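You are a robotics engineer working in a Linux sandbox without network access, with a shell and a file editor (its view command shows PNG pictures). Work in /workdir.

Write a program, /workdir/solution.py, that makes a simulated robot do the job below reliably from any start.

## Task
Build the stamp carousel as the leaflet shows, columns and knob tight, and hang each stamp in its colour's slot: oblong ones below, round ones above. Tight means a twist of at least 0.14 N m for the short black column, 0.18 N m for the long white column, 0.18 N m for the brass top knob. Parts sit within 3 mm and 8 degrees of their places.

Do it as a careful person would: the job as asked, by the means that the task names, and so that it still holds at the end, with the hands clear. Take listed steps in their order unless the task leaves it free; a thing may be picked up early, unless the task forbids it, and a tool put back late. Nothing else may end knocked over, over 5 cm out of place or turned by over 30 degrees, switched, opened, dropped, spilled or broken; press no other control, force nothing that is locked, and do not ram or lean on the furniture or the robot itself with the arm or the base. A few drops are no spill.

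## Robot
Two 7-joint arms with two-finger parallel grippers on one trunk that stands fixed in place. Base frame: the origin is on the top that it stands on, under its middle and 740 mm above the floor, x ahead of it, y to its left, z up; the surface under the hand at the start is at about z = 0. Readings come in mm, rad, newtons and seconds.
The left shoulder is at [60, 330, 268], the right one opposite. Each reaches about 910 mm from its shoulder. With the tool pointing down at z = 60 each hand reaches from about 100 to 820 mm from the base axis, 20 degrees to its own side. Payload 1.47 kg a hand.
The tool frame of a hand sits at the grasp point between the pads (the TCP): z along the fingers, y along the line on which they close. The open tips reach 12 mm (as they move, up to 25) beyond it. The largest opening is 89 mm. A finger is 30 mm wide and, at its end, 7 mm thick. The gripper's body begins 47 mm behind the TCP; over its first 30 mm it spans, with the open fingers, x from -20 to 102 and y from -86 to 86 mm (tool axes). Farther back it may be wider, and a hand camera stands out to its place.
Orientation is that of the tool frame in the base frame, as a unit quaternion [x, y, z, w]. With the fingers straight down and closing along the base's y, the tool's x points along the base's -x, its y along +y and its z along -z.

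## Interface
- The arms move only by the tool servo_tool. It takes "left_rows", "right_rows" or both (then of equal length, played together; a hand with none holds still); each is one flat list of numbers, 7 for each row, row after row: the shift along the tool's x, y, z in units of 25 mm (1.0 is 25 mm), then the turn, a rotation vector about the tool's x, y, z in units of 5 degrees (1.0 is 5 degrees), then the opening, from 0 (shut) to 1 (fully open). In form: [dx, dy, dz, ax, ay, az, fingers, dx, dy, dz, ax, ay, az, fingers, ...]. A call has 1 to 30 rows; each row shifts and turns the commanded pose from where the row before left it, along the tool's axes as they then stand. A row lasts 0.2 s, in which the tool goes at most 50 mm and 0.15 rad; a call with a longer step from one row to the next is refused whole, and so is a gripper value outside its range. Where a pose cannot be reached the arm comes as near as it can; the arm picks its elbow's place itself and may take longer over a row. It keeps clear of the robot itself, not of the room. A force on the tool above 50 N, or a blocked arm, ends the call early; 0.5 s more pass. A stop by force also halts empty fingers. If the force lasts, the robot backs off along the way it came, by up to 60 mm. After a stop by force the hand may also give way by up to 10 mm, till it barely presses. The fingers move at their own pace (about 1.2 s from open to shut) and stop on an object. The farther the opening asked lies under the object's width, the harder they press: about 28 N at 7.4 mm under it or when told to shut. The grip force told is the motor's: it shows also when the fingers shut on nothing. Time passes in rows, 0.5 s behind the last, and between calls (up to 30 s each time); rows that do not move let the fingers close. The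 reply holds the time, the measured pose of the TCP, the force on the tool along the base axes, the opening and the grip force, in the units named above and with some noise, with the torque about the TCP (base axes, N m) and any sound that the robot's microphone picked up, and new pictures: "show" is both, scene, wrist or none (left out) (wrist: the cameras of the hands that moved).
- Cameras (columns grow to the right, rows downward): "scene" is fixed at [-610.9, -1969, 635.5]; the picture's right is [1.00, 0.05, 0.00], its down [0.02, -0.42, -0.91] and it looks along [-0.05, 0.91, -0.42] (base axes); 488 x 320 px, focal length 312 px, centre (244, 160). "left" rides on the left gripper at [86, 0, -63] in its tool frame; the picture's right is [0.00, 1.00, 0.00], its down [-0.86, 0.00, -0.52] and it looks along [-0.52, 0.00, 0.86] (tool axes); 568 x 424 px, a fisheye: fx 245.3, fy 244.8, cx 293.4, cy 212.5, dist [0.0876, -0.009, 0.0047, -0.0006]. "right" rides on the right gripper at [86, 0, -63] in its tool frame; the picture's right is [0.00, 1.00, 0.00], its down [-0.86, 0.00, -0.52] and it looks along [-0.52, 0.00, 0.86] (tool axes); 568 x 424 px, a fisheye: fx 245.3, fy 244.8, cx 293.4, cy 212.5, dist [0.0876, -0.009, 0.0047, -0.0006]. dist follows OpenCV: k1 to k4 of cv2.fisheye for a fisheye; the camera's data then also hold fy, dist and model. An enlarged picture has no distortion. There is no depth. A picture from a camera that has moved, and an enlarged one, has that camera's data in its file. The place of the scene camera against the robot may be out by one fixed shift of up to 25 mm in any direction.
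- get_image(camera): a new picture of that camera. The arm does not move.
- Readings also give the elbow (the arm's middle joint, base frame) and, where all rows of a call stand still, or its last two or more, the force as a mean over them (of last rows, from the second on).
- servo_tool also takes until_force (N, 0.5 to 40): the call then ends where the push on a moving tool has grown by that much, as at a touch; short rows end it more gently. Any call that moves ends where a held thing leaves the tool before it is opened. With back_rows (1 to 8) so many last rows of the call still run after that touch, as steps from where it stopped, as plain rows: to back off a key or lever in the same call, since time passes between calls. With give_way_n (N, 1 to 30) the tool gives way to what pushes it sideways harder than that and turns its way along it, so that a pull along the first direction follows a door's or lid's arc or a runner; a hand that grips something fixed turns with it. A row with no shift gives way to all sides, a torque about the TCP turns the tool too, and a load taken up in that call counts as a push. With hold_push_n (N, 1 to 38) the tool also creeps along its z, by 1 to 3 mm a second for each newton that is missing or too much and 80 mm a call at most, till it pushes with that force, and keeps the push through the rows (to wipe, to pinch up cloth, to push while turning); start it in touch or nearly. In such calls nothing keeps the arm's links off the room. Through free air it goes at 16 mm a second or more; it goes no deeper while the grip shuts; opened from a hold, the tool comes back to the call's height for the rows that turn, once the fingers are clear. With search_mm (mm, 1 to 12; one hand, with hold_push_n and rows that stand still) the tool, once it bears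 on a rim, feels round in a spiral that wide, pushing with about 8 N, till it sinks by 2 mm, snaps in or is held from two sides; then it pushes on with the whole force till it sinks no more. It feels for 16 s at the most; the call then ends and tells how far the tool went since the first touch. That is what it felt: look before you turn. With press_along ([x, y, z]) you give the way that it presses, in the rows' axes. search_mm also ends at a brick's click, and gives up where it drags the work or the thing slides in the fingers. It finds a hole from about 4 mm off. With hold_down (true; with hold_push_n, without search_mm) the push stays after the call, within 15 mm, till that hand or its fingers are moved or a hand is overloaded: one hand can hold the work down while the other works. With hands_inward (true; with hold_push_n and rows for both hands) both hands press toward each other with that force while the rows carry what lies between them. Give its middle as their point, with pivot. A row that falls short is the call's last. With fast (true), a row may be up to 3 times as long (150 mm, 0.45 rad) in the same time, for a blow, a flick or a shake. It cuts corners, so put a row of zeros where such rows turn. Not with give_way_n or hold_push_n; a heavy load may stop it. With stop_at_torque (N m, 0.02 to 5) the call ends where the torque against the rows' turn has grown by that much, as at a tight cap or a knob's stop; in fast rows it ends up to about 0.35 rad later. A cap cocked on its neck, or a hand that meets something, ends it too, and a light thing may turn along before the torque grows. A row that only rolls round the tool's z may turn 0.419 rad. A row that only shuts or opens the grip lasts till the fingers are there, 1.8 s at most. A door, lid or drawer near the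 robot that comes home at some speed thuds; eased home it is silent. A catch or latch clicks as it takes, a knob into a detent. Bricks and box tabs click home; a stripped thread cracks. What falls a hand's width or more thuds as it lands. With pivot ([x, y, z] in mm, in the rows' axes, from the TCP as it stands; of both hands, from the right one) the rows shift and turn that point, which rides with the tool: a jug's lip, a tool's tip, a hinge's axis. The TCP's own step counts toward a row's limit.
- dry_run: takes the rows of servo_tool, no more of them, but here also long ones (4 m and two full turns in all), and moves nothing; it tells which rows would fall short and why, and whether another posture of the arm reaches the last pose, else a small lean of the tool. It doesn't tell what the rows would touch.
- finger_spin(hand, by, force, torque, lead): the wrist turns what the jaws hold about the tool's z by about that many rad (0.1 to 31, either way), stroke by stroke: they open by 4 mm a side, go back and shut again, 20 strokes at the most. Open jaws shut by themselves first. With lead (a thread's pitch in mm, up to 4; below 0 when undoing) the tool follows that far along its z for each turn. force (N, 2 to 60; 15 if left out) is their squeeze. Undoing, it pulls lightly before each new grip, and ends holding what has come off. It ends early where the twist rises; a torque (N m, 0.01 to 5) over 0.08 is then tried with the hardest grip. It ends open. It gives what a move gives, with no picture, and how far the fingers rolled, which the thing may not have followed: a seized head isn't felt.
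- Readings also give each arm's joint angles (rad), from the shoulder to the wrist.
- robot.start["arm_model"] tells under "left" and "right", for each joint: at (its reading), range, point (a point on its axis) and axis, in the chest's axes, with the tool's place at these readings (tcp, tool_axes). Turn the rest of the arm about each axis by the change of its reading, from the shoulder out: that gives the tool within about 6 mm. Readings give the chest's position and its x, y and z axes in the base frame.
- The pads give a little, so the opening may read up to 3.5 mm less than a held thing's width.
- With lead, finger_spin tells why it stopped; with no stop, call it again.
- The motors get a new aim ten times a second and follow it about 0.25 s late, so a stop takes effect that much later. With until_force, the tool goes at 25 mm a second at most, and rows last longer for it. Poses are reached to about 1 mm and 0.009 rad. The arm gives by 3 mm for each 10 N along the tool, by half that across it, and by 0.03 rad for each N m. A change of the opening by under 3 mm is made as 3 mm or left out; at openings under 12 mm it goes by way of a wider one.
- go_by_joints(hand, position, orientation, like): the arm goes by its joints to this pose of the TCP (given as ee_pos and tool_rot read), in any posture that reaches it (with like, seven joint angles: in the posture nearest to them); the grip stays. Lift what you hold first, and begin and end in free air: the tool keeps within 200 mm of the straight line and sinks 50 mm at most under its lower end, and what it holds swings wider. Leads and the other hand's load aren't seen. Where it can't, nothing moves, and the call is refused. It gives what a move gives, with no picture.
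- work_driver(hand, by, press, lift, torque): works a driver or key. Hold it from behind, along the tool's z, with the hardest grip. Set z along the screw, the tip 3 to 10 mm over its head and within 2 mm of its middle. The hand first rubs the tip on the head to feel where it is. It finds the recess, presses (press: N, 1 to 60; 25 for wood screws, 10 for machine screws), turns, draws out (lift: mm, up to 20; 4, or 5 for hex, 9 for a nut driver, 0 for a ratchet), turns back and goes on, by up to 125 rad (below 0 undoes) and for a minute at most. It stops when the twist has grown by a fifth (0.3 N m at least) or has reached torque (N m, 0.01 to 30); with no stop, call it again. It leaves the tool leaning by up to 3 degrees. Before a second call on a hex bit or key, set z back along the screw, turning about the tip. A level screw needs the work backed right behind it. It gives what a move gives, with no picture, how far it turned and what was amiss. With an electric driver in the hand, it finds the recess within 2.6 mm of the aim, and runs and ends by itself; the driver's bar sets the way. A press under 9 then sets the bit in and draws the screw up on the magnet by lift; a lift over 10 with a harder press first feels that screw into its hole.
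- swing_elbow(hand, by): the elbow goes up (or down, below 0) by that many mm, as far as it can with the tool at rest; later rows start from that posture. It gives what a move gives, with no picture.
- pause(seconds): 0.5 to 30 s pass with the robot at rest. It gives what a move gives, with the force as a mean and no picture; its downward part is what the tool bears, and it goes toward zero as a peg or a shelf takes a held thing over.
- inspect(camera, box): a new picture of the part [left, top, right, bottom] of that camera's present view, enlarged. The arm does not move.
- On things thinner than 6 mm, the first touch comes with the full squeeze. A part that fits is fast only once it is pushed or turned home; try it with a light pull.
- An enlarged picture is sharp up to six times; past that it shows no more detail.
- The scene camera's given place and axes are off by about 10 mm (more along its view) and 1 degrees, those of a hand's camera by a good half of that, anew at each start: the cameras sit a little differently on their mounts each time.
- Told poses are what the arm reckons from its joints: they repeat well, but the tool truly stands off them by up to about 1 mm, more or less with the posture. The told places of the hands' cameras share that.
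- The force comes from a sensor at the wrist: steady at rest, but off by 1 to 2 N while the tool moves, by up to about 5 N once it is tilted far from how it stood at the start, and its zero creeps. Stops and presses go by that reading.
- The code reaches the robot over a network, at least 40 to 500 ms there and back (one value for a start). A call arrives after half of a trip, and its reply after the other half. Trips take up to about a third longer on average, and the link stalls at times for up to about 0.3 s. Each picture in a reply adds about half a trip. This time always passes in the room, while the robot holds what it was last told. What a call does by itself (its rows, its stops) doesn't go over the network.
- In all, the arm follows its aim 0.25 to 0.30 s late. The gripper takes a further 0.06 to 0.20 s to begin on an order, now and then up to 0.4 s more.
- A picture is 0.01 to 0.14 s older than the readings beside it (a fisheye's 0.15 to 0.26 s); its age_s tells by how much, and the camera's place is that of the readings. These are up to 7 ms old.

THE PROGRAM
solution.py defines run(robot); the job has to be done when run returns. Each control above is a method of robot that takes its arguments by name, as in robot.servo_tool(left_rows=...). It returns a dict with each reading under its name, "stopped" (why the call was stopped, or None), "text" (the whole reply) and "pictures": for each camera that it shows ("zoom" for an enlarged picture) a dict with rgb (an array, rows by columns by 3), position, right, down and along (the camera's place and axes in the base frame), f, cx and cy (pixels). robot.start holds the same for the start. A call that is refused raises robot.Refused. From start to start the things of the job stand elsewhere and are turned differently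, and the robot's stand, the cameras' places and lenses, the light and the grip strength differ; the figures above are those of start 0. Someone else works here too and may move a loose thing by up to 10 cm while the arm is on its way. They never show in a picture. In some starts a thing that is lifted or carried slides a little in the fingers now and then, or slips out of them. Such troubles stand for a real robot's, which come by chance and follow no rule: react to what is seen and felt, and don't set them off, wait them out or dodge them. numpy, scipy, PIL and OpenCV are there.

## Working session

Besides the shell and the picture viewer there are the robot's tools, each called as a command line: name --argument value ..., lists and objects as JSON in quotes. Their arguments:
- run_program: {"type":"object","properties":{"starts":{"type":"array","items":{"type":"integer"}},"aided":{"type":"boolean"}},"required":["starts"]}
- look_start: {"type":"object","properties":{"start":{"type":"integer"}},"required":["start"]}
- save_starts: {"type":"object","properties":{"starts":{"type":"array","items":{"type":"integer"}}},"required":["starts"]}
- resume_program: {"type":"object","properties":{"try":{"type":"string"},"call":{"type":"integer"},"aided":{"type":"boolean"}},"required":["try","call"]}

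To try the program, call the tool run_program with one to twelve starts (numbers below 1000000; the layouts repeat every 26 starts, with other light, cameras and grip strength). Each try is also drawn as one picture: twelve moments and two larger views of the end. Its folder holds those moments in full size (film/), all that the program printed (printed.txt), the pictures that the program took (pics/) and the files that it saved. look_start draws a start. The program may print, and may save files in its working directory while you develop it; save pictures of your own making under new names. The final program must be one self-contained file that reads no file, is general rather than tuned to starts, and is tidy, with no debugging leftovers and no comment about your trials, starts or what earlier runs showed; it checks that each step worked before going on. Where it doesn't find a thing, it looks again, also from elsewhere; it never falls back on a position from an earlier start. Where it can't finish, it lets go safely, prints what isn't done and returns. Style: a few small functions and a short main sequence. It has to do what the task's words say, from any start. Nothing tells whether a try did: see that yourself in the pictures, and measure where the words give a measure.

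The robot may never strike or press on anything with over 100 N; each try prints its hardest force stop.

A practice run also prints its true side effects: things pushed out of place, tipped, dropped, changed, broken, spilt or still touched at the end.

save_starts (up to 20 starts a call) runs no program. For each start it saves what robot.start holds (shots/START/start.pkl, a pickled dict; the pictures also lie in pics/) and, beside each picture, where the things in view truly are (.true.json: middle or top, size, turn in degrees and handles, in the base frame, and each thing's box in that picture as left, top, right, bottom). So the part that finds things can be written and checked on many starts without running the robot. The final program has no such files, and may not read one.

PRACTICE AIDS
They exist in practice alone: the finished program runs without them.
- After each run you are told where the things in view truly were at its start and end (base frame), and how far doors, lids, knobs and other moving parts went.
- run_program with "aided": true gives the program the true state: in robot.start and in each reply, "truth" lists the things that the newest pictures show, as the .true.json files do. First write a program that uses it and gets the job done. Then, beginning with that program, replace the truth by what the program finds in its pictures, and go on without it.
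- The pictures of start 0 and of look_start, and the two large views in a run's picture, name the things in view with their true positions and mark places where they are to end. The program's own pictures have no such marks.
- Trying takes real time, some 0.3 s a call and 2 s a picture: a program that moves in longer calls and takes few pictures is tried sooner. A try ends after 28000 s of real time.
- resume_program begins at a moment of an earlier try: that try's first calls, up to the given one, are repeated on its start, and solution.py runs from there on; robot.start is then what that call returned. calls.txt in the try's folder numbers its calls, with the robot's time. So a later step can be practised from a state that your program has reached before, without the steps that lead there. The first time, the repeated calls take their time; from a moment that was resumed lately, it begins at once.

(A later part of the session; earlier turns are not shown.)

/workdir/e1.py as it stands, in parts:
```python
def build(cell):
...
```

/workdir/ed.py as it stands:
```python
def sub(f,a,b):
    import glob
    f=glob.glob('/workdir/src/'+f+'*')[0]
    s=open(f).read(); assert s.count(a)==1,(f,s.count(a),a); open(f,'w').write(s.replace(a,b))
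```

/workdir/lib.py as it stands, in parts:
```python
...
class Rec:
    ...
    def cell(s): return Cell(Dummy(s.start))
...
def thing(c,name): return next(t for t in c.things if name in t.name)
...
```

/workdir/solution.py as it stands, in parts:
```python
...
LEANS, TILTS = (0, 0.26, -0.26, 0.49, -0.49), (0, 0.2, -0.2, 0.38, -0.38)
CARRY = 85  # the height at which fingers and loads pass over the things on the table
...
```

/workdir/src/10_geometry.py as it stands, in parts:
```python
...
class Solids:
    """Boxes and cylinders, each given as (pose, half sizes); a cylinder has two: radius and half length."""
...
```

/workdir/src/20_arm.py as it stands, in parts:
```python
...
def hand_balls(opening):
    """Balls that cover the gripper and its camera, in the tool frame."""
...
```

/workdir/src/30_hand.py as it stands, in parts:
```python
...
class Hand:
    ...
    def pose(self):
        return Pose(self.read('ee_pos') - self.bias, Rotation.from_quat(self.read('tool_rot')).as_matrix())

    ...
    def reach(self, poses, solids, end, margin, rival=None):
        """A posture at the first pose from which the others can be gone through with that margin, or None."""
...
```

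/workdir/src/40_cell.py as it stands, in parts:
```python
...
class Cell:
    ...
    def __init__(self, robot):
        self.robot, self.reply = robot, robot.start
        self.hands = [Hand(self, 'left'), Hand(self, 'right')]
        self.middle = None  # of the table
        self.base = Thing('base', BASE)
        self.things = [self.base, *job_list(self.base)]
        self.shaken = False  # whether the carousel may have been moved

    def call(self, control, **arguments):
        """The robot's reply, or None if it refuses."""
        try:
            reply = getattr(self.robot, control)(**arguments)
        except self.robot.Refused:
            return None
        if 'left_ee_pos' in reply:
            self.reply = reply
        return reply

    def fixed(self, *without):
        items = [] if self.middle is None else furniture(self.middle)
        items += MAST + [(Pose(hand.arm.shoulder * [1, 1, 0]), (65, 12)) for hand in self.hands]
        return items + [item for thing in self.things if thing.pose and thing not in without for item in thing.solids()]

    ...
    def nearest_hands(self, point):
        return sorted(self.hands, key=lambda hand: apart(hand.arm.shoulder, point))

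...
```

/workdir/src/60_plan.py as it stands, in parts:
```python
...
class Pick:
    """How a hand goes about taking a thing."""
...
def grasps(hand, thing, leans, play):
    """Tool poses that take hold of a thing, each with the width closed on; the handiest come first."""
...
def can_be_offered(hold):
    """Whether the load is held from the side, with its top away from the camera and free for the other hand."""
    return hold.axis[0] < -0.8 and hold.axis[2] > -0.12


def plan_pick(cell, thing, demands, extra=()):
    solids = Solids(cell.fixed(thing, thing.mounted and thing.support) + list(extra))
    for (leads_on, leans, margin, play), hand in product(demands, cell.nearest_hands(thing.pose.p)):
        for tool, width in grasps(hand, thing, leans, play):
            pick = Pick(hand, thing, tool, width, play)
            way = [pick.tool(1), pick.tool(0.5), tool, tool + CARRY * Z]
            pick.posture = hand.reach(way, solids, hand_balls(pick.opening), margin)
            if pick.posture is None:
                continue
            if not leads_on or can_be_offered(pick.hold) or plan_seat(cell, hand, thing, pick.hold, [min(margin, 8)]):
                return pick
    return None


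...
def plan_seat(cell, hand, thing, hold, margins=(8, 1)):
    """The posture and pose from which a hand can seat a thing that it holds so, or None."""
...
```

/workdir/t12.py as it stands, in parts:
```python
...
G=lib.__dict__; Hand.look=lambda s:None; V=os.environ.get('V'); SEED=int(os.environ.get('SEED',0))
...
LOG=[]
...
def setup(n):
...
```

```bash
cd /workdir && cat src/25_vision*
```

```text
# ---------------------------------------------------------------- seeing

HUES = {  # logs of red over green and of blue over both, against the table's colour; pale and full shades
    'table': [(0, 0), (-0.04, 0.15), (0.02, -0.1)], 'wood': [(0.13, -0.22), (0.22, -0.42)],
    'red': [(0.5, -0.25), (0.95, -0.55)], 'orange': [(0.46, -0.72), (0.58, -1.2)],
    'yellow': [(0.12, -0.75), (0.18, -1.25)], 'green': [(-0.4, -0.06), (-0.75, -0.15)],
    'teal': [(-0.5, 0.35), (-1.05, 0.67)], 'blue': [(-0.17, 0.6), (-0.42, 1.0)],
    'purple': [(0.22, 0.35), (0.43, 0.62)]}
BITS = {name: 1 << k for k, name in enumerate([*HUES, 'black', 'grey', 'white', 'steel', 'not grey'])}


def hues(rgb):
    red, green, blue = np.moveaxis(np.log(rgb + 0.06), -1, 0)
    return red - green, blue - (red + green) / 2, np.maximum(np.maximum(red, green), blue) - 0.06


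def name_colours(rgb):
    """For each pixel, the bits of the colours that it may have; the picture is given in units of the table's colour."""
    warm, cool, light = hues(cv2.GaussianBlur(rgb, (0, 0), 0.7))
    codes = np.array([BITS[name] for name, shades in HUES.items() for _ in shades], np.uint16)
    bits = codes[np.argmin([(warm - a) ** 2 + (cool - b) ** 2 for shades in HUES.values() for a, b in shades], 0)]
    cool = cool - 0.08 * light
    bare = ((np.abs(warm) < 0.05) & (np.abs(cool) < 0.035) & (light > -0.8)).astype(np.float32)
    light = light - cv2.blur(light * bare, (91, 91)) / (cv2.blur(bare, (91, 91)) + 0.05)
    plain = bits == BITS['table']
    bits[plain] = 0
    for name, rule in dict(table=(cool < 0.05) & (light > -0.9), black=(light - 1.5 * cool < -0.66) & (light < -0.35),
                           grey=(cool > 0.075) & (light > -0.7), steel=(cool > 0.04) | (light < -0.5),
                           white=(light + 7 * cool > 0.36) & (light > -0.35)).items():
        bits[plain & rule] |= BITS[name]
    bits[bits & BITS['grey'] == 0] |= BITS['not grey']
    return bits


class View:
    """A picture of a hand's camera."""

    def __init__(self, hand, picture):
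        self.hand, self.picture = hand, picture
        self.told_axes = np.array([picture['right'], picture['down'], picture['along']], float)
        self.focal, self.centre = np.array([[picture['f'], picture['fy']], [picture['cx'], picture['cy']]])
        self.rgb, self.robot = picture['rgb'], Solids(hand.screens())
        pixels = np.mgrid[4:self.rgb.shape[1]:8, 4:self.rgb.shape[0]:8].reshape(2, -1).T
        pixels = pixels[self.shows_table(pixels, hand.cell.screens())]
        if len(pixels) > 60:
            samples = self.rgb[pixels[:, 1], pixels[:, 0]].astype(float)
            samples = samples[samples.max(1) > 0.6 * np.percentile(samples.max(1), 80)]
            warm, cool, _ = hues(samples / 120)
            typical = np.argsort(cool)[len(cool) // 6:len(cool) // 3]
            alike = np.hypot(warm - np.median(warm[typical]), cool - np.median(cool[typical]))
            hand.table_colour = np.median(samples[alike <= max(0.05, alike.min())], 0).astype(np.float32)
        self.table_colour = hand.table_colour
        self.bits = name_colours(self.rgb / self.table_colour)

    @property
    def eye(self):
        return self.picture['position'] - self.hand.bias + self.hand.mount[:3] @ self.told_axes

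    @property
    def axes(self):
        return cv2.Rodrigues(self.hand.mount[3:])[0] @ self.told_axes

    def bend(self, angle):
        (a, b, c, d), square = self.picture['dist'], angle ** 2
        return 1 + square * (a + square * (b + square * (c + square * d)))

    def project(self, points):
        local = (points - self.eye) @ self.axes.T
        off = np.hypot(local[..., :1], local[..., 1:2]) + 1e-9
        angle = np.minimum(np.arctan2(off, local[..., 2:]), 1.7)
        return local[..., :2] * (angle * self.bend(angle) / off) * self.focal + self.centre

    def on_plane(self, pixels, height):
        flat = (pixels - self.centre) / self.focal
        angle = off = np.hypot(flat[:, :1], flat[:, 1:]) + 1e-9
        for _ in range(8):
            angle = off / self.bend(angle)
        rays = np.c_[flat / off * np.sin(angle), np.cos(angle)] @ self.axes
        return self.eye + rays * (height - self.eye[2]) / np.minimum(rays[:, 2:], -1e-3)

    def framed(self, pixels):
        """Whether pixels lie within the lens's circle and above the gripper's body."""
        height, width = self.rgb.shape[:2]
        u, v = pixels[..., 0], pixels[..., 1]
        return ((u > 3) & (u < width - 4) & (v > 3) & (v < 0.87 * height)
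                & (np.hypot(u - self.centre[0], v - self.centre[1]) < 0.48 * width))

    def shows(self, points, screens):
        seen = self.framed(self.project(points))
        for solids in (self.robot, screens):
            if seen.any():
                seen[seen] = ~solids.hide(points[seen], self.eye).any(0)
        return seen

    def shows_table(self, pixels, screens):
        points = self.on_plane(pixels, 0.5)
        clear = self.hand.cell.on_table(points)
        clear[clear] = self.shows(points[clear], screens)
        return clear

    def has(self, pixels, colour):
        u, v = np.moveaxis(np.rint(pixels).astype(int), -1, 0)
        return self.bits[v.clip(0, self.bits.shape[0] - 1), u.clip(0, self.bits.shape[1] - 1)] & BITS[colour] > 0

    def outline(self, corners):
        """Points on the outline of a convex body, their pixels and the outward normals there."""
        middle, eye = corners.mean(0), self.eye
        local = (corners - eye) @ frame(middle - eye, self.axes[1] + 0.01)
        flat = local[:, :2] / np.maximum(local[:, 2:], 1)
        hull = cv2.convexHull(np.float32(1000 * flat), returnPoints=False)[:, 0]
        hull = np.r_[hull, hull[0]]
        run = np.r_[0, np.cumsum(np.linalg.norm(np.diff(self.project(corners[hull]), axis=0), axis=1))]
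        count = int(np.clip(run[-1] / 4, 12, 90))
        at = (np.arange(count) + np.array([[0.5], [0.4], [0.6]])) / count * run[-1]
        points = np.stack([np.interp(at, run, corners[hull, k]) for k in range(3)], 2)
        pixels, before, after = self.project(points)
        normals = unit((after - before)[:, ::-1] * [1, -1])
        normals *= np.sign(((pixels - self.project(middle)) * normals).sum(1, keepdims=True))
        return points[0], pixels, normals

    def edges(self, pixels, normals, colour, reach):
        """How far along each normal the edge of that colour lies, and how well it looks the part."""
        steps = np.arange(-2 * reach - 4, 2 * reach + 5) / 2
        lines = np.float32(pixels[:, None] + steps[:, None] * normals[:, None])
        shades = cv2.remap(self.rgb, lines[..., 0], lines[..., 1], cv2.INTER_CUBIC).astype(float)
        slope = np.linalg.norm(shades[:, 4:] - shades[:, :-4], axis=2)
        match = self.has(lines, colour)
        inside, outside = match[:, :-8] | match[:, 1:-7], ~match[:, 8:]
        before, here, after = slope[:, 1:-3], slope[:, 2:-2], slope[:, 3:-1]
        contrast = here / (shades[:, 4:-4].sum(2) / 3 + 25) * (here >= before) * (here >= after)
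        merit = np.sqrt(contrast) * (0.35 + inside) * (0.7 + outside) * np.exp(-0.7 * (steps[4:-4] / reach) ** 2)
        best = np.arange(len(pixels)), merit.argmax(1)
        shift = (before - after)[best] / ((before - 2 * here + after)[best] - 1e-6)
        return (steps[4:-4][best[1]] + shift.clip(-2, 2) / 4,
                (contrast[best] > 0.06) * (0.4 + 0.6 * inside[best]) * (0.6 + 0.4 * outside[best]))


class Trace:
    """The edges that a view shows near the outline of a thing in a supposed pose."""

    def __init__(self, view, thing, pose, screens, reach):
        kind, own, found = thing.kind, Solids(thing.solids(pose)), []
        self.view, self.scale = view, view.picture['f'] / np.linalg.norm(pose @ kind.main.middle - view.eye)
        for index, part in enumerate(kind.parts + kind.marks + kind.notches):
            points, pixels, normals = view.outline(pose @ part.corners)
            seen = view.shows(points, screens) & ~own.hide(points, view.eye)[np.arange(len(kind.parts)) != index].any(0)
            off, merit = view.edges(pixels, normals, part.colour, int(np.clip(reach * self.scale, 2, 14)))
            found.append(np.c_[pose.inverse() @ points, normals, pixels + off[:, None] * normals, merit,
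                               np.full(len(off), len(kind.parts) if part in kind.marks else index)][seen])
        found = np.vstack(found)
        self.points, self.normals, self.pixels = found[:, :3], found[:, 3:5], found[:, 5:7]
        self.merit, self.part = found[:, 7], found[:, 8]

    def misses(self, pose):
        return ((self.view.project(pose @ self.points) - self.pixels) * self.normals).sum(1)

    def agreement(self, pose):
        return self.merit * np.exp(-(self.misses(pose) / (1.1 + 0.7 * self.scale)) ** 2)


def fit(views, thing, pose, screens, freedom, axes=np.eye(3), reaches=(5, 3, 1.5)):
    """Moves a thing's pose, by about the given freedom along and round the axes, till its outline meets the edges.
    Returns the pose and the share of the outline that is borne out."""
    pivot, state = Pose(pose @ thing.kind.main.middle, axes), np.zeros(6)
    local = pivot.inverse() @ pose

    def moved(x):
        return pivot.nudged((x * freedom)[:3], (x * freedom)[3:]) @ local

    for reach in reaches:
        traces = [Trace(view, thing, moved(state), screens, reach) for view in views]
        weight = np.concatenate([trace.merit for trace in traces])
        if weight.sum() < 6:
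            return pose, 0.0
        for _ in range(4):
            trials = [np.concatenate([trace.misses(trial) for trace in traces])
                      for trial in map(moved, state + 1e-3 * np.eye(7, 6, -1))]
            slopes = (np.array(trials[1:]) - trials[0]) / 1e-3
            pull = slopes * weight / (1 + (trials[0] / (0.3 * reach + 0.3)) ** 2)
            state = state - np.linalg.solve(pull @ slopes.T + np.eye(6), pull @ trials[0] + state)
    pose = moved(state)
    agreement = np.concatenate([trace.agreement(pose) for trace in traces])
    part = np.concatenate([trace.part for trace in traces])
    shares = [agreement[part == k].mean() for k in thing.kind.telling if (part == k).sum() > 4]
    return pose, (agreement.mean() + min(shares, default=0)) / 2 * min(1, len(part) / 25)


def likeness(view, kind, origins, axes):
    """For many poses at once, how much of a thing's inside has the right colour."""
    score, weight = 0, 0
    for part in kind.parts + kind.marks:
        probes = part.probes[::1 if part in kind.parts else 8]
        pixels = view.project(origins[..., None, :] + probes @ np.swapaxes(axes, -1, -2))
        shaded = 'table' if part.colour == 'white' else kind.main.colour
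        match = np.maximum(view.has(pixels, part.colour), 0.4 * view.has(pixels, shaded))
        share = 0.3 if min(part.half) < 4.5 and part is not kind.main else 1
        score, weight = score + share * np.where(view.framed(pixels), match, 0.5).mean(-1), weight + share
    return score / weight


def guesses(view, thing, rest, screens):
    """The likeliest poses for a thing resting that way on the table, each with its score."""
    kind, middle = thing.kind, rest @ thing.kind.main.middle
    pixels = np.argwhere(view.bits[::2, ::2] & BITS[kind.main.colour])[:, ::-1] * 2
    step = np.clip(kind.main.half[0] / 8, 3.5, 7)
    spots, first = np.unique(np.rint(view.on_plane(pixels, middle[2])[:, :2] / step) @ [1, 1j], return_index=True)
    spots = np.c_[spots.real * step, spots.imag * step, np.full(len(spots), middle[2])]
    spots = spots[view.shows_table(pixels[first], screens) & (np.linalg.norm(spots - view.eye, axis=1) < 750)]
    if len(spots) == 0:
        return []
    rings = np.multiply.outer([0.65 * kind.main.half[0], kind.main.half[0] + 12], circle(8))
    pixels = view.project(spots[:, None, None] + rings)
    inside, outside = np.where(view.framed(pixels), view.has(pixels, kind.main.colour), 0.6).mean(2).T
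    order = np.argsort(outside - 2 * inside)
    spots = spots[order[((inside > 0.55) & (outside < 0.7))[order]][:150]]
    count = kind.turns if rest.axis[2] > 0.9 else 24
    axes = np.array([turn(Z, bearing(way)) @ rest.R for way in circle(count)])
    origins = spots[:, None] - axes @ kind.main.middle
    scores, best = likeness(view, kind, origins, axes), []
    while len(best) < 3 and scores.max(initial=0) > 0.55:
        spot, way = np.unravel_index(scores.argmax(), scores.shape)
        near = np.linalg.norm(spots - spots[spot], axis=1) < 1.5 * kind.main.half[0] + 8
        middle = np.average(origins[near, way], 0, np.exp(40 * scores[near, way]))
        best.append((scores[spot, way], Pose(middle, axes[way])))
        scores[near] = 0
    return best
```

```bash
cd /workdir && cat src/50_find*
```

```text
# ---------------------------------------------------------------- finding things

ROUGHLY = np.array([20, 20, 12, 0, 0, 0])
ON_TABLE = np.array([6, 6, 0, 0, 0, 0.3])
SURE, LIKELY = 0.5, 0.35  # ratings of finds
MOUNT_SPREAD = np.array([6, 6, 8, 0.012, 0.012, 0.012])


def base_in(cell, view):
    """The base's pose in a view of an uncorrected camera, with the quality of that find."""
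    best, screens = (0, None), cell.screens(cell.base)
    for _, guess in guesses(view, cell.base, Pose(), screens):
        pose, quality = fit([view], cell.base, guess, screens, ROUGHLY, reaches=(14, 10, 6, 3))
        around = view.project(pose @ (90 * circle(24)))
        quality *= (view.has(around, 'table') & view.framed(around)).mean()
        best = max(best, (quality, pose), key=lambda find: find[0])
    return best


def find_base(cell):
    """Draws both hands in and up, which is safe in an unknown room, and looks round for the base."""
    for hand in cell.hands:
        foot = hand.arm.shoulder * [1, 1, 0]
        hand.slide(Pose(foot + 290 * heading(bearing(hand.pose.p - foot)) + 360 * Z, hand.pose.R))
    for roll in (0, 1.0, 1.0, 1.0, 1.0):
        for hand in cell.hands:
            if roll:
                hand.slide(hand.aim.nudged([0, 0, 0], [0, 0, roll * hand.side]))
            quality, pose = base_in(cell, hand.look())
            if quality > 0.4:
                cell.middle = pose.p * [1, 1, 0]
                cell.base.pose = Pose(cell.middle)
                return
    raise Trouble('the base is nowhere to be seen')


def choose_rest(cell, hand):
    """The folded posture that is turned as far from the other arm as the room allows."""
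    postures = [hand.arm.folded(hand.side * angle) for angle in np.arange(1.0, -0.5, -0.1)]
    room = [min(40, hand.gap(q, cell.solids(), hand_balls(60), hand.other.berth())) for q in postures]
    hand.rest = postures[np.argmax(room)]


def tour(cell, hand, stops):
    """Takes a picture at each stop, from the first of its poses that can be reached."""
    views = []
    for poses in stops:
        for pose in poses:
            q = hand.reach([pose], cell.solids(), hand.end_balls(), 25)
            if q is not None and cell.on_table(pose.p[None]):
                with suppress(NoWay):
                    hand.travel(q, pose)
                    views.append(hand.look())
                    break
    return views


def overview(hand, shift=0.0):
    """Stops from which a hand sees its side of the table, looking this way and that along an arc."""
    foot, arc = hand.arm.shoulder * [1, 1, 0], [(1.3, -1), (0.35, -1), (-0.45, -1), (-0.95, 1), (-0.25, 1), (0.7, 1)]
    return [[Pose(foot + radius * heading(hand.side * (angle + shift)) + 300 * Z,
                  down(hand.side * (angle + shift + way * np.pi / 2))) for radius in (360, 300, 240)]
            for angle, way in arc]


def round_about(hand, point, heights):
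    """Stops from which a hand sees a point from all sides."""
    away = bearing(point - hand.arm.shoulder)
    return [[Pose(point * [1, 1, 0] + shift * heading(away) + (height + abs(shift) / 3) * Z,
                  down(away + hand.side * (k + 0.5 - len(heights) / 2) * 2 * np.pi / len(heights)))
             for shift in (0, 50, -50, 110, -110, -200)] for k, height in enumerate(heights)]


def round_carousel(cell, hand):
    """Stops from which a hand sees the carousel from the side, and the table under it."""
    return [[Pose(cell.base.pose.p + 170 * way + 170 * Z, down(bearing(way) + angle)) for angle in (0, 0.5, -0.5)]
            for way in circle(5)]


def calibrate(cell, hand, views):
    """Corrects a hand's camera by where it sees the base from many sides; returns the base's place by this arm."""
    screens, state = cell.screens(cell.base), np.zeros(8)
    finds = [(view, *base_in(cell, view)) for view in views]
    finds = [(view, pose) for view, quality, pose in finds if quality > 0.3 and apart(pose.p, cell.base.pose.p) < 45]
    if len(finds) < 3:
        raise Trouble(f'the {hand.name} camera does not see the base')

    def misses(x):
        hand.mount = x[:6] * MOUNT_SPREAD
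        pose = cell.base.pose + [*x[6:], 0]
        return np.concatenate([trace.merit * trace.misses(pose) for trace in traces] + [0.5 * x[:6]])

    for reach in (3, 2, 1.5):
        traces = [Trace(view, cell.base, pose, screens, reach) for view, pose in finds]
        state = least_squares(misses, state, loss='cauchy', f_scale=0.2 * reach, diff_step=1e-4).x
        misses(state)
        finds = [(view, cell.base.pose + [*state[6:], 0]) for view, _ in finds]
    return finds[0][1]


def showing(views, thing, pose, screens):
    """The views that show a thing in that pose, the nearest first."""
    probes = pose @ thing.kind.main.probes
    views = [view for view in views if view.shows(probes, screens).mean() > 0.6]
    return sorted(views, key=lambda view: np.linalg.norm(view.eye - pose.p))[:4]


def colour_score(views, thing, pose):
    return np.mean([likeness(view, thing.kind, pose.p, pose.R) for view in views] or 0)


def settle(views, thing, guess, screens):
    """Refines a guess at a thing on the table; returns how well the views bear it out, and the pose."""
    views = showing(views, thing, guess, screens)
    if not views:
        return 0, guess
    pose, quality = fit(views, thing, guess, screens, ON_TABLE, reaches=(9, 5, 3, 1.5))
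    return quality * colour_score(views, thing, pose), pose


def end_for_end(thing, pose):
    middle = pose @ thing.kind.main.middle
    return upright(middle, np.pi) @ (pose - middle)


def candidates(views, thing, rests, screens):
    """The likeliest poses of a thing on the table, each with its rating."""
    seeds = sorted([(np.linalg.norm(view.eye - pose.p) / 2000 - score, pose) for rest in rests for view in views
                    for score, pose in guesses(view, thing, rest, screens)], key=lambda seed: seed[0])
    distinct = []
    for _, pose in seeds:
        if not any(apart(other.p, pose.p) < 12 and other.axis @ pose.axis > 0.9 for other in distinct):
            distinct.append(pose)
    scores = [colour_score(showing(views, thing, pose, screens), thing, pose) for pose in distinct[:40]]
    finds = [settle(views, thing, distinct[k], screens) for k in np.argsort(scores)[::-1][:5] if scores[k] > 0.55]
    return finds + [settle(views, thing, end_for_end(thing, pose), screens)
                    for rating, pose in finds if rating > 0.25 and pose.axis[2] < 0.9]


def read_label(views, thing, screens):
    """Turns an oblong stamp's pose half round if the views show its label on the other side."""
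    for view in views if thing.kind.labelled else ():
        side = np.sign((view.eye - thing.pose.p) @ thing.pose.R[:, 0])
        face = thing.pose @ np.array([(10 * side, y, z) for y in np.linspace(-13, 13, 9) for z in (5.5, 8, 10.5)])
        pixels = view.project(face)
        size = np.linalg.norm(pixels[12] - pixels[14]) * min(1, np.linalg.norm(pixels[1] - pixels[-2]) / 10)
        if view.shows(face, screens).all() and abs((view.eye - thing.pose.p) @ thing.pose.R[:, 0]) > 30:
            thing.label += side * (0.6 - view.has(pixels, 'wood').mean()) * np.clip(size - 1, 0, 4)
    if thing.label < 0:
        thing.pose, thing.label = thing.pose @ upright([0, 0, 0], np.pi), -thing.label


def search(cell, views, lowest):
    """Looks for the lost things in the views, giving each place to the thing that suits it best."""
    finds = []
    for thorough in (False, True):
        screens = cell.screens()
        finds += [(rating, thing, pose) for thing in cell.lost() for rating, pose
                  in candidates(views, thing, thing.kind.rests[:None if thorough else 1], screens)]
        for rating, thing, pose in sorted(finds, key=lambda find: -find[0]):
            free = cell.solids().gap(placed(pose, thing.kind.balls)).min() > -6
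            if free and not thing.pose and rating > (lowest if thorough else 0.6):
                thing.pose, thing.label = pose, 0
                read_label(views, thing, cell.screens(thing))
    return finds


def survey(cell):
    """Finds the base, corrects both cameras by it and finds the loose things."""
    find_base(cell)
    views, places = [], []
    for hand in cell.hands:
        choose_rest(cell, hand)
    for hand in cell.hands:
        hand.other.park()
        own = tour(cell, hand, overview(hand) + round_about(hand, cell.middle, (60, 170, 60, 170)))
        places.append(calibrate(cell, hand, own))
        views += own
    cell.base.pose, cell.middle = places[0], places[0].p
    cell.hands[1].bias = places[1].p - places[0].p
    search(cell, views, LIKELY)


def locate(cell, thing):
    """Looks for a lost thing: round where it was last, then all over the table, then under the carousel."""
    near = (thing.last_seen or cell.base.pose).p
    first, second = cell.nearest_hands(near)
    shift, views = RANDOM.uniform(-0.25, 0.25), []
    for hand, stops, lowest in [(first, round_about(first, near, [max(170, near[2] + 130)] * 4), SURE),
                                (first, overview(first, shift), SURE), (second, overview(second, shift), SURE),
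                                (first, round_carousel(cell, first), LIKELY)]:
        hand.other.park()
        views += tour(cell, hand, stops)
        if not find_on_carousel(cell, views, thing):
            search(cell, views, lowest)
        if thing.pose:
            return
    raise Trouble(f'the {thing.name} is nowhere to be seen')


def find_carousel(cell):
    """Rises clear of wherever the carousel may now be, and finds it again by its uppermost disc or its base."""
    part = [thing for thing in cell.seated() if thing.kind.radius > 50][-1]
    height = max(thing.pose.p[2] + thing.kind.height for thing in cell.seated()) + 120
    for hand in cell.hands:
        hand.slide(hand.aim + max(0, height - hand.aim.p[2]) * Z)
    hand = next(hand for hand in cell.nearest_hands(part.pose.p) if not hand.load)
    hand.other.park()
    views = tour(cell, hand, round_about(hand, part.pose.p, [height] * 4))
    finds = candidates(views, part, [Pose(part.pose.p * Z)], cell.screens(*cell.seated()))
    rating, pose = max(finds, key=lambda find: find[0], default=(0, None))
    if rating < 0.2:
        raise Trouble('the carousel is nowhere to be seen')
    cell.move_carousel(part, pose)
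    cell.shaken = False


# ---------------------------------------------------------------- checking by sight

SEEN = 0.3  # the least share of a thing's outline that a close view has to bear out
IN_HAND = np.array([4, 0.3, 4, 0.01, 0.15, 0.03])
IN_SLOT = np.array([4, 1.5, 0.5, 0.03, 0.05, 0.2])
ON_STUD = np.array([2, 2, 0, 0, 0, 0.08])
ON_THREAD = np.array([0.7, 0.7, 3, 0.01, 0.01, 0])


def missing(cell, views, thing):
    """Whether the views show the spot where a thing should be, but not its colour."""
    main, screens = thing.kind.main, cell.screens(thing)
    probes = thing.pose @ main.probes
    hits = np.concatenate([view.has(view.project(probes), main.colour)[view.shows(probes, screens)] for view in views])
    return len(hits) > 15 and hits.mean() < 0.2


def lose(thing):
    thing.pose, thing.last_seen, thing.seated = None, thing.pose, False


def review(cell, view):
    """Follows up those loose things that the view shows to have been moved."""
    gone = [thing for thing in cell.loose() if apart(thing.pose.p, view.eye) < 300 and missing(cell, [view], thing)]
    for thing in gone:
        lose(thing)
    if gone:
        search(cell, [view], SURE)
    for thing in gone:
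        thing.pose = thing.pose or thing.last_seen


def check_target(cell, view, thing, limit):
    """Corrects the pose of the thing about to be taken, and calls the pick off if it is not as it was."""
    before = thing.pose
    thing.pose, quality = fit([view], thing, before, cell.screens(thing), ON_TABLE)
    thing.label = min(thing.label, 1)
    read_label([view], thing, cell.screens(thing))
    if quality < SEEN:
        thing.pose = before
        lose(thing)
        search(cell, [view], SURE)
    if quality < SEEN or apart(thing.pose.p, before.p) > limit or thing.pose.R[:, 0] @ before.R[:, 0] < 0.95:
        raise Trouble(f'the {thing.name} is not where it was')


def check_hold(cell, view, hand):
    """Corrects the hold if the load has slid or swung in the fingers, and else only to the side."""
    tool, before = hand.pose, hand.pose @ hand.hold
    pose, quality = fit([view], hand.load, before, cell.screens(hand.load), IN_HAND, tool.R)
    ends = np.outer([0, hand.load.kind.height], Z)
    across_view = np.cross(pose @ ends - before @ ends, unit(before @ ends - view.eye))
    if quality > SEEN:
        hold, waist = tool.inverse() @ pose, [0, 0, hand.load.kind.tips / 2]
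        slid = np.linalg.norm(across_view, axis=1).max() > 2.5
        hand.hold = hold if slid else hand.hold + Y * (hold @ waist - hand.hold @ waist)


def check_carousel(cell, views, part):
    """Corrects the carousel's pose by one of its discs or its base."""
    pose, quality = fit(views, part, part.pose, cell.screens(part), 1.5 * ON_STUD)
    if quality < SEEN:
        cell.shaken = True
        raise Trouble(f'the {part.name} is not where it was')
    cell.move_carousel(part, pose)


def find_on_carousel(cell, views, thing):
    """Looks for a thing that was let go at its place, and notes whether it sits right. Tells whether it is there."""
    if not (thing.last_seen and thing.support.seated) or np.linalg.norm(thing.last_seen.p - thing.place.p) > 40:
        return False
    place, freedom = thing.place, IN_SLOT if thing.hangs else ON_THREAD if thing.twist else ON_STUD
    guess = upright([*(thing.last_seen if thing.hangs else place).p[:2], place.p[2]], thing.last_seen.yaw)
    pose, quality = fit(views, thing, guess, cell.screens(thing), freedom, place.R)
    if quality < SEEN:
        return False
    if freedom is ON_STUD:
        cell.move_carousel(cell.base, cell.base.pose + (pose.p - place.p))
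    off = thing.place.inverse() @ pose
    home = off.p[0] < 2.2 and (np.abs(off.p) < [4, 4, 3]).all() if thing.hangs else np.linalg.norm(off.p) < 3
    thing.seated = thing.tight and home and not (thing.keyed and abs(off.yaw) > np.radians(5.5))
    thing.pose = upright(thing.place.p if thing.seated else pose.p, pose.yaw)
    return True
```

```bash
cd /workdir && cat t12.py mock.py mk.sh; cat bx.py; cat lg.sh
```

```text
# planner mock over layouts:  t12.py [layouts...]   env SEED, V
from mock import *
import sys,lib
BASES={0:(320,168),1:(317,112),2:(320,111),3:(317,110),4:(322,115),5:(167,160),6:(320,15),7:(320,18),8:(317,10),9:(322,110),10:(318,108),11:(275,160),12:(322,12),13:(320,-92),14:(320,10),15:(323,9),16:(322,8),17:(322,108),18:(318,164),19:(322,70),20:(320,113),21:(272,160),22:(278,56),23:(322,113),24:(320,-95),25:(320,116)}
G=lib.__dict__; Hand.look=lambda s:None; V=os.environ.get('V'); SEED=int(os.environ.get('SEED',0))
for f in('review','check_target','check_hold','check_carousel'): G[f]=lambda *a:None
def fitted(cell,hand,tool):
    for s in way_in(hand.load)[1:]+[0]: hand.slide(tool+s)
    w=hand.width; hand.load.tight=True; hand.give_up_load(); hand.grip(w+10)
G['hang']=G['screw_on']=G['slip_on']=fitted
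def foc(cell,views,t): t.seated=True; return True
G['find_on_carousel']=foc; G['missing']=lambda *a:False
def close_on(s,thing,pose,width,f=Hand.close_on):
    s.cell.robot.held[s.name]=width; f(s,thing,pose,width)
Hand.close_on=close_on
def servo(s,f=Mock.servo_tool,**k):
    r=f(s,**k)
    for h in('left','right'):
        if h+'_rows' in k and k[h+'_rows'][-1]==0: r[h+'_grip_width']=s.held[h]
    return r
Mock.servo_tool=servo
LOG=[]
def logged(name,text):
    f=G[name]
    def g(*a): LOG.append(text(*a)); V and print(LOG[-1]); return f(*a)
    G[name]=g
short=lambda t:''.join(w[:2] for w in t.name.split()[:2])
def desc(c,p):
    lean=np.degrees(np.arccos(min(1,-p.tool().axis[2]))); play=(p.opening-p.width)/2
    return f"{p.hand.name[0].upper()}{short(p.thing)}"+(f'/l{lean:.0f}' if lean>2 else '')+(f'/p{play:.0f}' if play<8 else '')
logged('take',desc); logged('set_down',lambda c,h:'DOWN'); logged('hand_over',lambda c,h,*a:'>')
G['print']=lambda *a,**k:(LOG.append('!'+a[0][14:50]) if a and str(a[0]).startswith('Try') else __builtins__.print(*a,**k))
def found(n):
    f=sorted(glob.glob(f'/workdir/found/{n}.pkl')); return pickle.load(open(f[0],'rb')) if f else {}
def setup(n):
    rng=np.random.default_rng(100*SEED+n); m=Mock(n); m.held={}; c=Cell(m); T=truth(n); F=found(n)
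    for hand in c.hands:
        foot = hand.arm.shoulder * [1, 1, 0]
        hand.slide(Pose(foot + 290 * heading(bearing(hand.pose.p - foot)) + 360 * Z, hand.pose.R))
    c.middle=np.array([*BASES[n%26],0.]); c.base.pose=Pose(c.middle)
    for h in c.hands: choose_rest(c,h)
    for t in c.things[1:]:
        if t.name in T and 'column' not in t.name and 'knob' not in t.name:
            t.pose=upright([*T[t.name]['centre'][:2],0],np.radians(T[t.name]['yaw']-(90 if 'oblong' in t.name else 0)))
        elif t.name in F: t.pose=Pose(*F[t.name])
    def scatter(t,draw):
        while True:
            t.pose=None; p=draw(); b=placed(p,t.kind.balls)
            if Solids(c.fixed()[1:]+[(c.base.pose,(100,50))]).gap(b).min()>22 and min(apart(p.p,h.arm.shoulder) for h in c.hands)>105 and p.p[0]>c.middle[0]-300: t.pose=p; return
    for t in c.lost(): scatter(t,lambda:upright(c.middle+[rng.uniform(-230,220),rng.uniform(-50,330) if 'stamp' not in t.name else rng.uniform(-400,0),0],rng.uniform(0,7))@t.kind.rests[0])
    if SEED>=10:
        for k in rng.choice(np.arange(1,20),3,replace=False):
            t=c.things[k]; p0=t.pose.p*[1,1,0]; scatter(t,lambda:upright(p0+[*rng.uniform(-70,70,2),0],rng.uniform(0,7))@t.kind.rests[rng.integers(len(t.kind.rests))])
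    return m,c
if __name__=='__main__':
  for n in map(int,sys.argv[1:] or range(26)):
    m,c=setup(n); LOG.clear(); t0=time.time()
    build(c); attempt(c,leave)
    o=[x for k,x in enumerate(LOG) if '/' in x or x[0]=='!' or x=='DOWN' or LOG[k+1:k+2]==['DOWN']]
    o=[x for k,x in enumerate(o) if x not in o[max(0,k-2):k] or x=='DOWN'][:14]
    print(n,'OK' if all(t.seated for t in c.things) else 'FAIL '+next(t.name for t in c.things if not t.seated),getattr(m,'short',''),m.moves,round(m.r['t']),'%.0fs'%(time.time()-t0),' '.join(o),flush=True)
from lib import *
class Mock:
    """kinematics only"""
    class Refused(Exception): pass
    def __init__(s,n):
        s.start=pickle.load(open(f'/workdir/shots/{n}/start.pkl','rb')); s.r=dict(s.start); s.moves=0
        s.arm={h:Kinematics(s.start['arm_model'][h],np.array(s.start['chest position'])) for h in('left','right')}
    def pose(s,h): return Pose(s.r[h+'_ee_pos'],Rotation.from_quat(s.r[h+'_tool_rot']).as_matrix())
    def put(s,h,pose,q):
        s.r=dict(s.r); s.r.update({h+'_ee_pos':pose.p,h+'_tool_rot':Rotation.from_matrix(pose.R).as_quat(),h+'_joint angles':q,'stopped':None,'text':''})
    def go_by_joints(s,hand,position,orientation,like):
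        s.r['t']+=1.3+np.abs(np.array(like)-s.r[hand+'_joint angles']).max()*.9; s.moves+=1
        s.put(hand,Pose(position,Rotation.from_quat(orientation).as_matrix()),np.array(like)); return s.r
    def pause(s,seconds): s.r['t']+=seconds; return s.r
    def servo_tool(s,**k):
        for h in('left','right'):
            if h+'_rows' in k:
                p=s.pose(h); q=np.array(s.r[h+'_joint angles'])
                for row in np.reshape(k[h+'_rows'],(-1,7)):
                    p=p.nudged(row[:3]*25,np.radians(row[3:6]*5)); q2=s.arm[h].solve(p,q); s.r['t']+=.2
                    for d in (.15,-.15,.3,-.3):
                        if q2 is None: q2=s.arm[h].solve(p,q+[-d,0,d,0,0,0,0])
                    if q2 is None: s.short=getattr(s,'short',0)+1; os.environ.get('V') and print('mock: row out of reach',h,p.p,q.round(2))
                    else: q=q2
                s.put(h,p,q); s.r[h+'_grip_width']=row[6]*88.8; s.r['t']+=.7
        return s.r
(python3 t12.py 0 1 2 3 4 6 7 8 9 10 11 12 13 14 > v/m1.txt &  python3 t12.py 5 15 16 17 18 19 20 21 22 23 24 25 > v/m2.txt; wait); cut -c1-${1:-170} v/m1.txt v/m2.txt
import sys,glob,pickle,json
# usage: bx.py [stop=NAME] [run=RUN call=N]
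o=dict(a.split('=') for a in sys.argv[1:])
src=''.join(open(f).read() for f in sorted(glob.glob('src/*.py')))
if 'final' in o: open('solution.py','w').write(src); sys.exit()
state=start=None
if 'run' in o:
    d=sorted(glob.glob('runs/'+o['run']))[-1]; state=pickle.load(open(d+'/states.pkl','rb'))[int(o['call'])]
    s=pickle.load(open(d+'/rec.pkl','rb'))[0][2]; start=json.loads(json.dumps({k:s[k] for k in('arm_model','chest position')},default=lambda a:a.tolist()))
open('solution.py','w').write(src+open('devlog.py').read()+f'STOP={o.get("stop")!r}\nSTATE={state!r}\nSTART={start!r}\n'+open('body.py').read()+(open(o['exp']).read() if 'exp' in o else ''))
# lg.sh RUN from to : compact call log
awk -v a=$2 -v b=$3 '{ if ($1 ~ /^[0-9]+$/) n=$1; if (n>=a && n<=b) print }' runs/$1/log.txt | grep -v "get_image\|STATE" | sed 's/{position: [^}]*}//; s/servo_tool //; s/go_by_joints/go/; s/until_force/uf/; s/stopped in row \([0-9]*\) ([a-z]* hand): TOUCH.*/TOUCH\1/; s/: /:/g; s/press_along[^]]*]//; s/,d:\[0.0,0.0,0.0\]//' | if [ -z "$T" ]; then sed 's/ T\[[^]]*\]//'; else cat; fi | cut -c1-${W:-170}
```

```bash
cd /workdir && V=1 timeout 100 python3 -u t12.py 5 2>&1 | head -30
```

```text
Lshbl
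>
Lpuob/l15/p6
DOWN
Lrero
DOWN
Lladi/l15/p6
Llowh/l11
>
DOWN
Llowh
Rreob/l27/p6
Rorob
Lyeob/p6
Rgrob/l15/p6
Lteob
DOWN
Lteob/l15/p6
Rblob/l15/p6
DOWN
```

```bash
cd /workdir && cat > t20.py <<'E'
import t12,sys,time,cProfile,pstats,signal
from t12 import *
m,c=setup(5)
def h(*a): raise KeyboardInterrupt
signal.signal(signal.SIGALRM,h); signal.alarm(120)
def timed(name):
    f=G[name]
    def g(*a,**k):
        t=time.time(); r=f(*a,**k)
        if time.time()-t>1: print('   ',name,round(time.time()-t,1),bool(r),flush=True)
        return r
    G[name]=g
for n in('plan_set_down','choose_pick','plan_pick'): timed(n)
p=cProfile.Profile(); p.enable()
try: build(c)
except KeyboardInterrupt: pass
p.disable(); print(LOG); pstats.Stats(p).sort_stats('cumtime').print_stats(16)
E
timeout 200 python3 -u t20.py 2>&1 | cut -c1-150 | tail -60
```

```text
    plan_pick 1.8 True
    choose_pick 1.8 True
    plan_set_down 3.6 True
    plan_set_down 4.4 True
    plan_pick 1.4 True
    choose_pick 1.5 True
    plan_pick 22.5 False
    plan_pick 13.0 True
    plan_set_down 39.1 True
    plan_pick 11.6 True
    choose_pick 11.7 True
    plan_pick 1.8 True
    choose_pick 1.9 True
    plan_pick 2.3 True
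    choose_pick 2.3 True
    plan_pick 2.8 True
    choose_pick 2.8 True
    plan_pick 6.0 True
    choose_pick 6.1 True
    plan_pick 5.6 True
    plan_set_down 13.6 True
    plan_pick 6.7 True
    choose_pick 6.7 True
['Lshbl', '>', 'Lpuob/l15/p6', 'DOWN', 'Lrero', 'DOWN', 'Lladi/l15/p6', 'Llowh/l11', '>', 'DOWN', 'Llowh', 'Rreob/l27/p6', 'Rorob', 'Lyeob/p6', 'Rgrob
         81014670 function calls (81013936 primitive calls) in 120.000 seconds

   Ordered by: cumulative time
   List reduced from 334 to 16 due to restriction <16>

   ncalls  tottime  percall  cumtime  percall filename:lineno(function)
        1    0.000    0.000  120.000  120.000 <string>:1637(build)
       27    0.000    0.000  120.000    4.444 <string>:1627(attempt)
       27    0.000    0.000  120.000    4.444 <string>:1601(advance)
     5874    0.259    0.000  103.805    0.018 <string>:691(reach)
    89/17    0.001    0.000  103.749    6.103 /workdir/t20.py:8(g)
       72    0.040    0.001   84.120    1.168 <string>:1264(plan_pick)
       18    0.000    0.000   70.027    3.890 /workdir/t12.py:25(g)
    46796    4.404    0.000   62.818    0.001 <string>:332(solve)
        4    0.000    0.000   61.143   15.286 <string>:1456(set_down)
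        4    0.000    0.000   60.736   15.184 <string>:1394(plan_set_down)
      887    0.045    0.000   49.727    0.056 <string>:1326(plan_seat)
    19813    0.232    0.000   44.966    0.002 <string>:346(postures)
       13    0.001    0.000   43.013    3.309 <string>:1288(choose_pick)
   260995   13.544    0.000   37.635    0.000 <string>:319(chain)
    35309    0.310    0.000   34.946    0.001 <string>:684(gap)
    61465    8.203    0.000   22.373    0.000 <string>:125(gap)
```

```bash
cd /workdir && cat > p1.py <<'E'
from ed import sub
sub('60','''def plan_pick(cell, thing, demands, extra=()):
    solids = Solids(cell.fixed(thing, thing.mounted and thing.support) + list(extra))
    for (leads_on, leans, margin, play), hand in product(demands, cell.nearest_hands(thing.pose.p)):
        for tool, width in grasps(hand, thing, leans, play):
            pick = Pick(hand, thing, tool, width, play)
            way = [pick.tool(1), pick.tool(0.5), tool, tool + CARRY * Z]
            pick.posture = hand.reach(way, solids, hand_balls(pick.opening), margin)
            if pick.posture is None:
                continue
            if not leads_on or can_be_offered(pick.hold) or plan_seat(cell, hand, thing, pick.hold, [min(margin, 8)]):
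                return pick
    return None
''','''def leads_to_seat(cell, pick, margin):
    """Whether a thing that is picked up so can be seated without being put down again."""
    hold = pick.hold
    case = pick.hand, pick.thing, margin, *np.rint(20 * hold.R[:, 0 if pick.thing.keyed else 2:]).flat
    if case not in cell.verdicts:
        cell.verdicts[case] = can_be_offered(hold) or plan_seat(cell, pick.hand, pick.thing, hold, [margin])
    return cell.verdicts[case]


def plan_pick(cell, thing, demands, extra=()):
    solids = Solids(cell.fixed(thing, thing.mounted and thing.support) + list(extra))
    for (direct, leans, margin, play), hand in product(demands, cell.nearest_hands(thing.pose.p)):
        for tool, width in grasps(hand, thing, leans, play):
            pick = Pick(hand, thing, tool, width, play)
            if not direct or leads_to_seat(cell, pick, min(margin, 8)):
                way = [pick.tool(1), pick.tool(0.5), tool, tool + CARRY * Z]
                pick.posture = hand.reach(way, solids, hand_balls(pick.opening), margin)
                if pick.posture is not None:
                    return pick
    return None
''')
sub('40','''        self.shaken = False  # whether the carousel may have been moved
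''','''        self.shaken = False  # whether the carousel may have been moved
        self.verdicts = {}  # what has been worked out about holds since the robot last moved
''')
sub('40','''            self.reply = reply
''','''            self.reply, self.verdicts = reply, {}
''')
E
python3 p1.py && timeout 200 python3 -u t20.py 2>&1 | cut -c1-250 | tail -45 | head -32
```

```text
    choose_pick 2.1 True
    plan_pick 2.3 True
    choose_pick 2.4 True
    plan_pick 4.2 True
    choose_pick 4.3 True
    plan_pick 2.7 True
    plan_set_down 11.3 True
    plan_pick 3.2 True
    choose_pick 3.2 True
    plan_pick 6.0 True
    choose_pick 6.0 True
    plan_pick 3.5 False
    plan_set_down 12.2 True
    plan_pick 3.9 True
    choose_pick 4.0 True
    plan_pick 3.8 False
    plan_set_down 11.4 True
    plan_pick 3.7 True
    choose_pick 3.8 True
    plan_pick 3.6 False
['Lshbl', '>', 'Lpuob/l15/p6', 'DOWN', 'Lrero', 'DOWN', 'Lladi/l15/p6', 'Llowh/l11', '>', 'DOWN', 'Llowh', 'Rreob/l27/p6', 'Rorob', 'Lyeob/p6', 'Rgrob/l15/p6', 'Lteob', 'DOWN', 'Lteob/l15/p6', 'Rblob/l15/p6', 'DOWN', 'Rblob', 'DOWN', 'Rblob', 'DOWN']
         69936822 function calls (69935999 primitive calls) in 120.001 seconds

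   Ordered by: cumulative time
   List reduced from 335 to 16 due to restriction <16>

   ncalls  tottime  percall  cumtime  percall filename:lineno(function)
        1    0.000    0.000  120.001  120.001 <string>:1646(build)
       32    0.000    0.000  120.001    3.750 <string>:1636(attempt)
       32    0.000    0.000  120.001    3.750 <string>:1610(advance)
   164/22    0.002    0.000   98.680    4.485 /workdir/t20.py:8(g)
     6799    0.193    0.000   92.005    0.014 <string>:691(reach)
```

```bash
cd /workdir && cat > p1.py <<'E'
from ed import sub
sub('60','''# What a grasp is asked for, in turn: that it leads on to the seat, its leans, its margin and the play beside a finger.
ANY_GRASP = [(False, LEANS[:1], 12, 9), (False, LEANS[:1], 6, 6), (False, LEANS[1:], 6, 6), (False, LEANS, 2, 4)]
BEST_GRASP = [(True, LEANS[:1], 12, 9), (True, LEANS[:1], 6, 6), (True, LEANS[1:], 6, 6), *ANY_GRASP[:3],
              (True, LEANS, 2, 4), ANY_GRASP[3]]
''','''# What a grasp is asked for, in turn: the margin with which it leads on to the seat, if it has to; its leans, its own
# margin and the play beside each finger.
ANY_GRASP = [(None, LEANS[:1], 12, 9), (None, LEANS[:1], 6, 6), (None, LEANS[1:], 6, 6), (None, LEANS, 2, 4)]
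DIRECT_GRASP = [(8, LEANS[:1], 12, 9), (8, LEANS[:1], 6, 6), (8, LEANS[1:], 6, 6), (2, LEANS, 6, 6)]
BEST_GRASP = [*DIRECT_GRASP, *ANY_GRASP[:3], (2, LEANS, 2, 4), ANY_GRASP[3]]
''')
sub('60','''    for (direct, leans, margin, play), hand''','''    for (onward, leans, margin, play), hand''')
sub('60','''if not direct or leads_to_seat(cell, pick, min(margin, 8)):''','''if not onward or leads_to_seat(cell, pick, onward):''')
sub('60','''plan_pick(cell, thing, BEST_GRASP[1:3])''','''plan_pick(cell, thing, DIRECT_GRASP[1:])''')
E
python3 p1.py && timeout 200 python3 -u t20.py 2>&1 | cut -c1-350 | grep -v "plan_pick\|choose_pick" | head -22
```

```text
    plan_set_down 4.4 True
    plan_set_down 5.7 True
    plan_set_down 7.6 True
    plan_set_down 11.2 True
['Lshbl', '>', 'Lpuob/l15/p6', 'DOWN', 'Lrero', 'DOWN', 'Lladi/l15/p6', 'Llowh/l11', '>', 'DOWN', 'Llowh', 'Rreob/l27/p6', 'Rorob', 'Lyeob/p6', 'Rgrob/l15/p6', 'Lteob/l15/p6', 'Rblob/l15/p6', 'DOWN', 'Lblob/l15/p6', 'Lpuob/l15/p6', 'Rblob', 'Lsmdi', 'Lbrkn', 'Rrero', 'Rwhro', 'Rgrro', 'Lyero', 'Lblro', 'Lblro']
         61492265 function calls (61490470 primitive calls) in 104.398 seconds

   Ordered by: cumulative time
   List reduced from 343 to 16 due to restriction <16>

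   ncalls  tottime  percall  cumtime  percall filename:lineno(function)
        1    0.000    0.000  104.398  104.398 <string>:1647(build)
       49    0.000    0.000  104.398    2.131 <string>:1637(attempt)
       48    0.001    0.000  101.470    2.114 <string>:1611(advance)
     5178    0.129    0.000   63.041    0.012 <string>:691(reach)
   128/27    0.001    0.000   62.216    2.304 /workdir/t20.py:8(g)
       29    0.000    0.000   49.156    1.695 /workdir/t12.py:25(g)
    21674    3.017    0.000   41.902    0.002 <string>:332(solve)
   233759   13.435    0.000   37.384    0.000 <string>:319(chain)
       70    0.000    0.000   37.380    0.534 <string>:766(travel)
       70    0.002    0.000   37.285    0.533 /workdir/lib.py:28(route_dbg)
       70    0.021    0.000   37.283    0.533 <string>:709(route)
```

```bash
cd /workdir && timeout 570 sh mk.sh 200
```

```text
0 OK  99 472 28s Lgrob DOWN Lbrkn/l36/p6 DOWN Ryero/l27/p6
1 OK  97 486 36s Lshbl/p6 Lorob DOWN Rrero DOWN Rpuob/l27/p6 Lbrkn/l27/p6 DOWN Rgrro/l15/p6 Lblro/l15/p6 Rblro/l15/p6
2 OK  86 466 21s Lblob DOWN Lblro DOWN Rwhro/l15/p6 Ryero/l15/p6 Rblro/l27/p6
3 OK  86 442 19s Lshbl/l36/p6 Ryero DOWN Llowh/l11/p6
4 OK  103 518 32s Lshbl/l19/p6 DOWN Lyeob DOWN Lblro DOWN Lblob DOWN Rreob DOWN Rgrob/l27/p6
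6 OK  85 430 13s Rblro/l15/p6
7 OK  83 440 16s Lladi/l15/p6 Llowh/l11 Rblob/l15/p6 Lbrkn/l15/p6 DOWN Rwhro/l15/p6 Rblro/l15/p6
8 OK  87 434 14s Lladi/l15/p6 Rblob/l15/p6 Rrero/l15/p6 Rblro/l15/p6
9 OK  90 451 19s Lshbl/l11 Lgrro DOWN Lladi/l15/p6 Llowh/l11/p6 Ryero/l15/p6 Lblro/p6
10 OK  90 453 22s Lshbl/l22/p4 Lteob DOWN Lgrob DOWN Lorob DOWN
11 OK  98 504 29s Lorob DOWN Rblob DOWN Lyeob DOWN Lladi/l15/p6 Llowh/l11 Lblob/l27/p6 Rbrkn/p6 Rwhro/l15/p6
12 OK  83 431 13s Rblob DOWN Lladi/l15/p6 Lpuob/p6
13 OK  92 445 20s Rreob/l15/p6 Rgrro/l15/p6
14 OK 1 84 456 14s Lgrob DOWN Ryeob DOWN Lladi/l15/p6 Rreob/l27/p6
5 OK  128 555 78s Lpuob/l15/p6 DOWN Lrero DOWN Lladi/l15/p6 Llowh/l11 > DOWN Rreob/l27/p6 Lyeob/p6 Rgrob/l15/p6 Lteob/l15/p6 Rblob/l15/p6 DOWN
15 OK  78 426 18s Ryero DOWN Lladi/l15/p6 Llowh/l19/p6 Rpuob/l27/p6 Rwhro/l15/p6 Rblro/l27/p6
16 OK  76 429 19s Rblro DOWN Lladi/l15/p6 Rorob/l27/p6 Rgrob/l15/p6 Rwhro/l15/p6
17 OK 4 91 467 23s Lshbl/l11 Lteob DOWN Lwhro DOWN Rblob/l15/p6 Lbrkn/l27/p6 DOWN Rblro/l15/p6
18 OK  96 475 24s Lshbl/l15/p6 Lorob DOWN Lpuob DOWN Llowh/l15/p6 DOWN Lrero/p6 Ryero/l15/p6
19 OK  96 483 20s Lblob DOWN Rblob DOWN Lbrkn/l27/p6 DOWN Rgrro/l15/p6
20 OK  91 447 14s Lshbl/l11 Rblro DOWN Llowh/l11 Ryeob/l27/p6
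21 OK  93 489 23s Lblob DOWN Lladi/l15/p6 Llowh/l11/p6 DOWN Rorob/l15/p6 Rgrob/l27/p6 DOWN
22 OK  90 435 10s Lladi/l15/p6 Ryeob/l15/p6 Rpuob/l15/p6
23 OK  89 464 17s Lladi/l15/p6 Llowh/l15/p6 DOWN Rgrob/l27/p6 Rwhro/l27/p6
24 OK  98 458 14s Rshbl/l11 Rrero DOWN Rladi/p6 Rwhro/l15/p6
25 OK  93 461 18s Lshbl/l19/p6 Rgrob DOWN Rblro DOWN Rreob/l27/p6 Lorob/l15/p6 Lbrkn/p6
```

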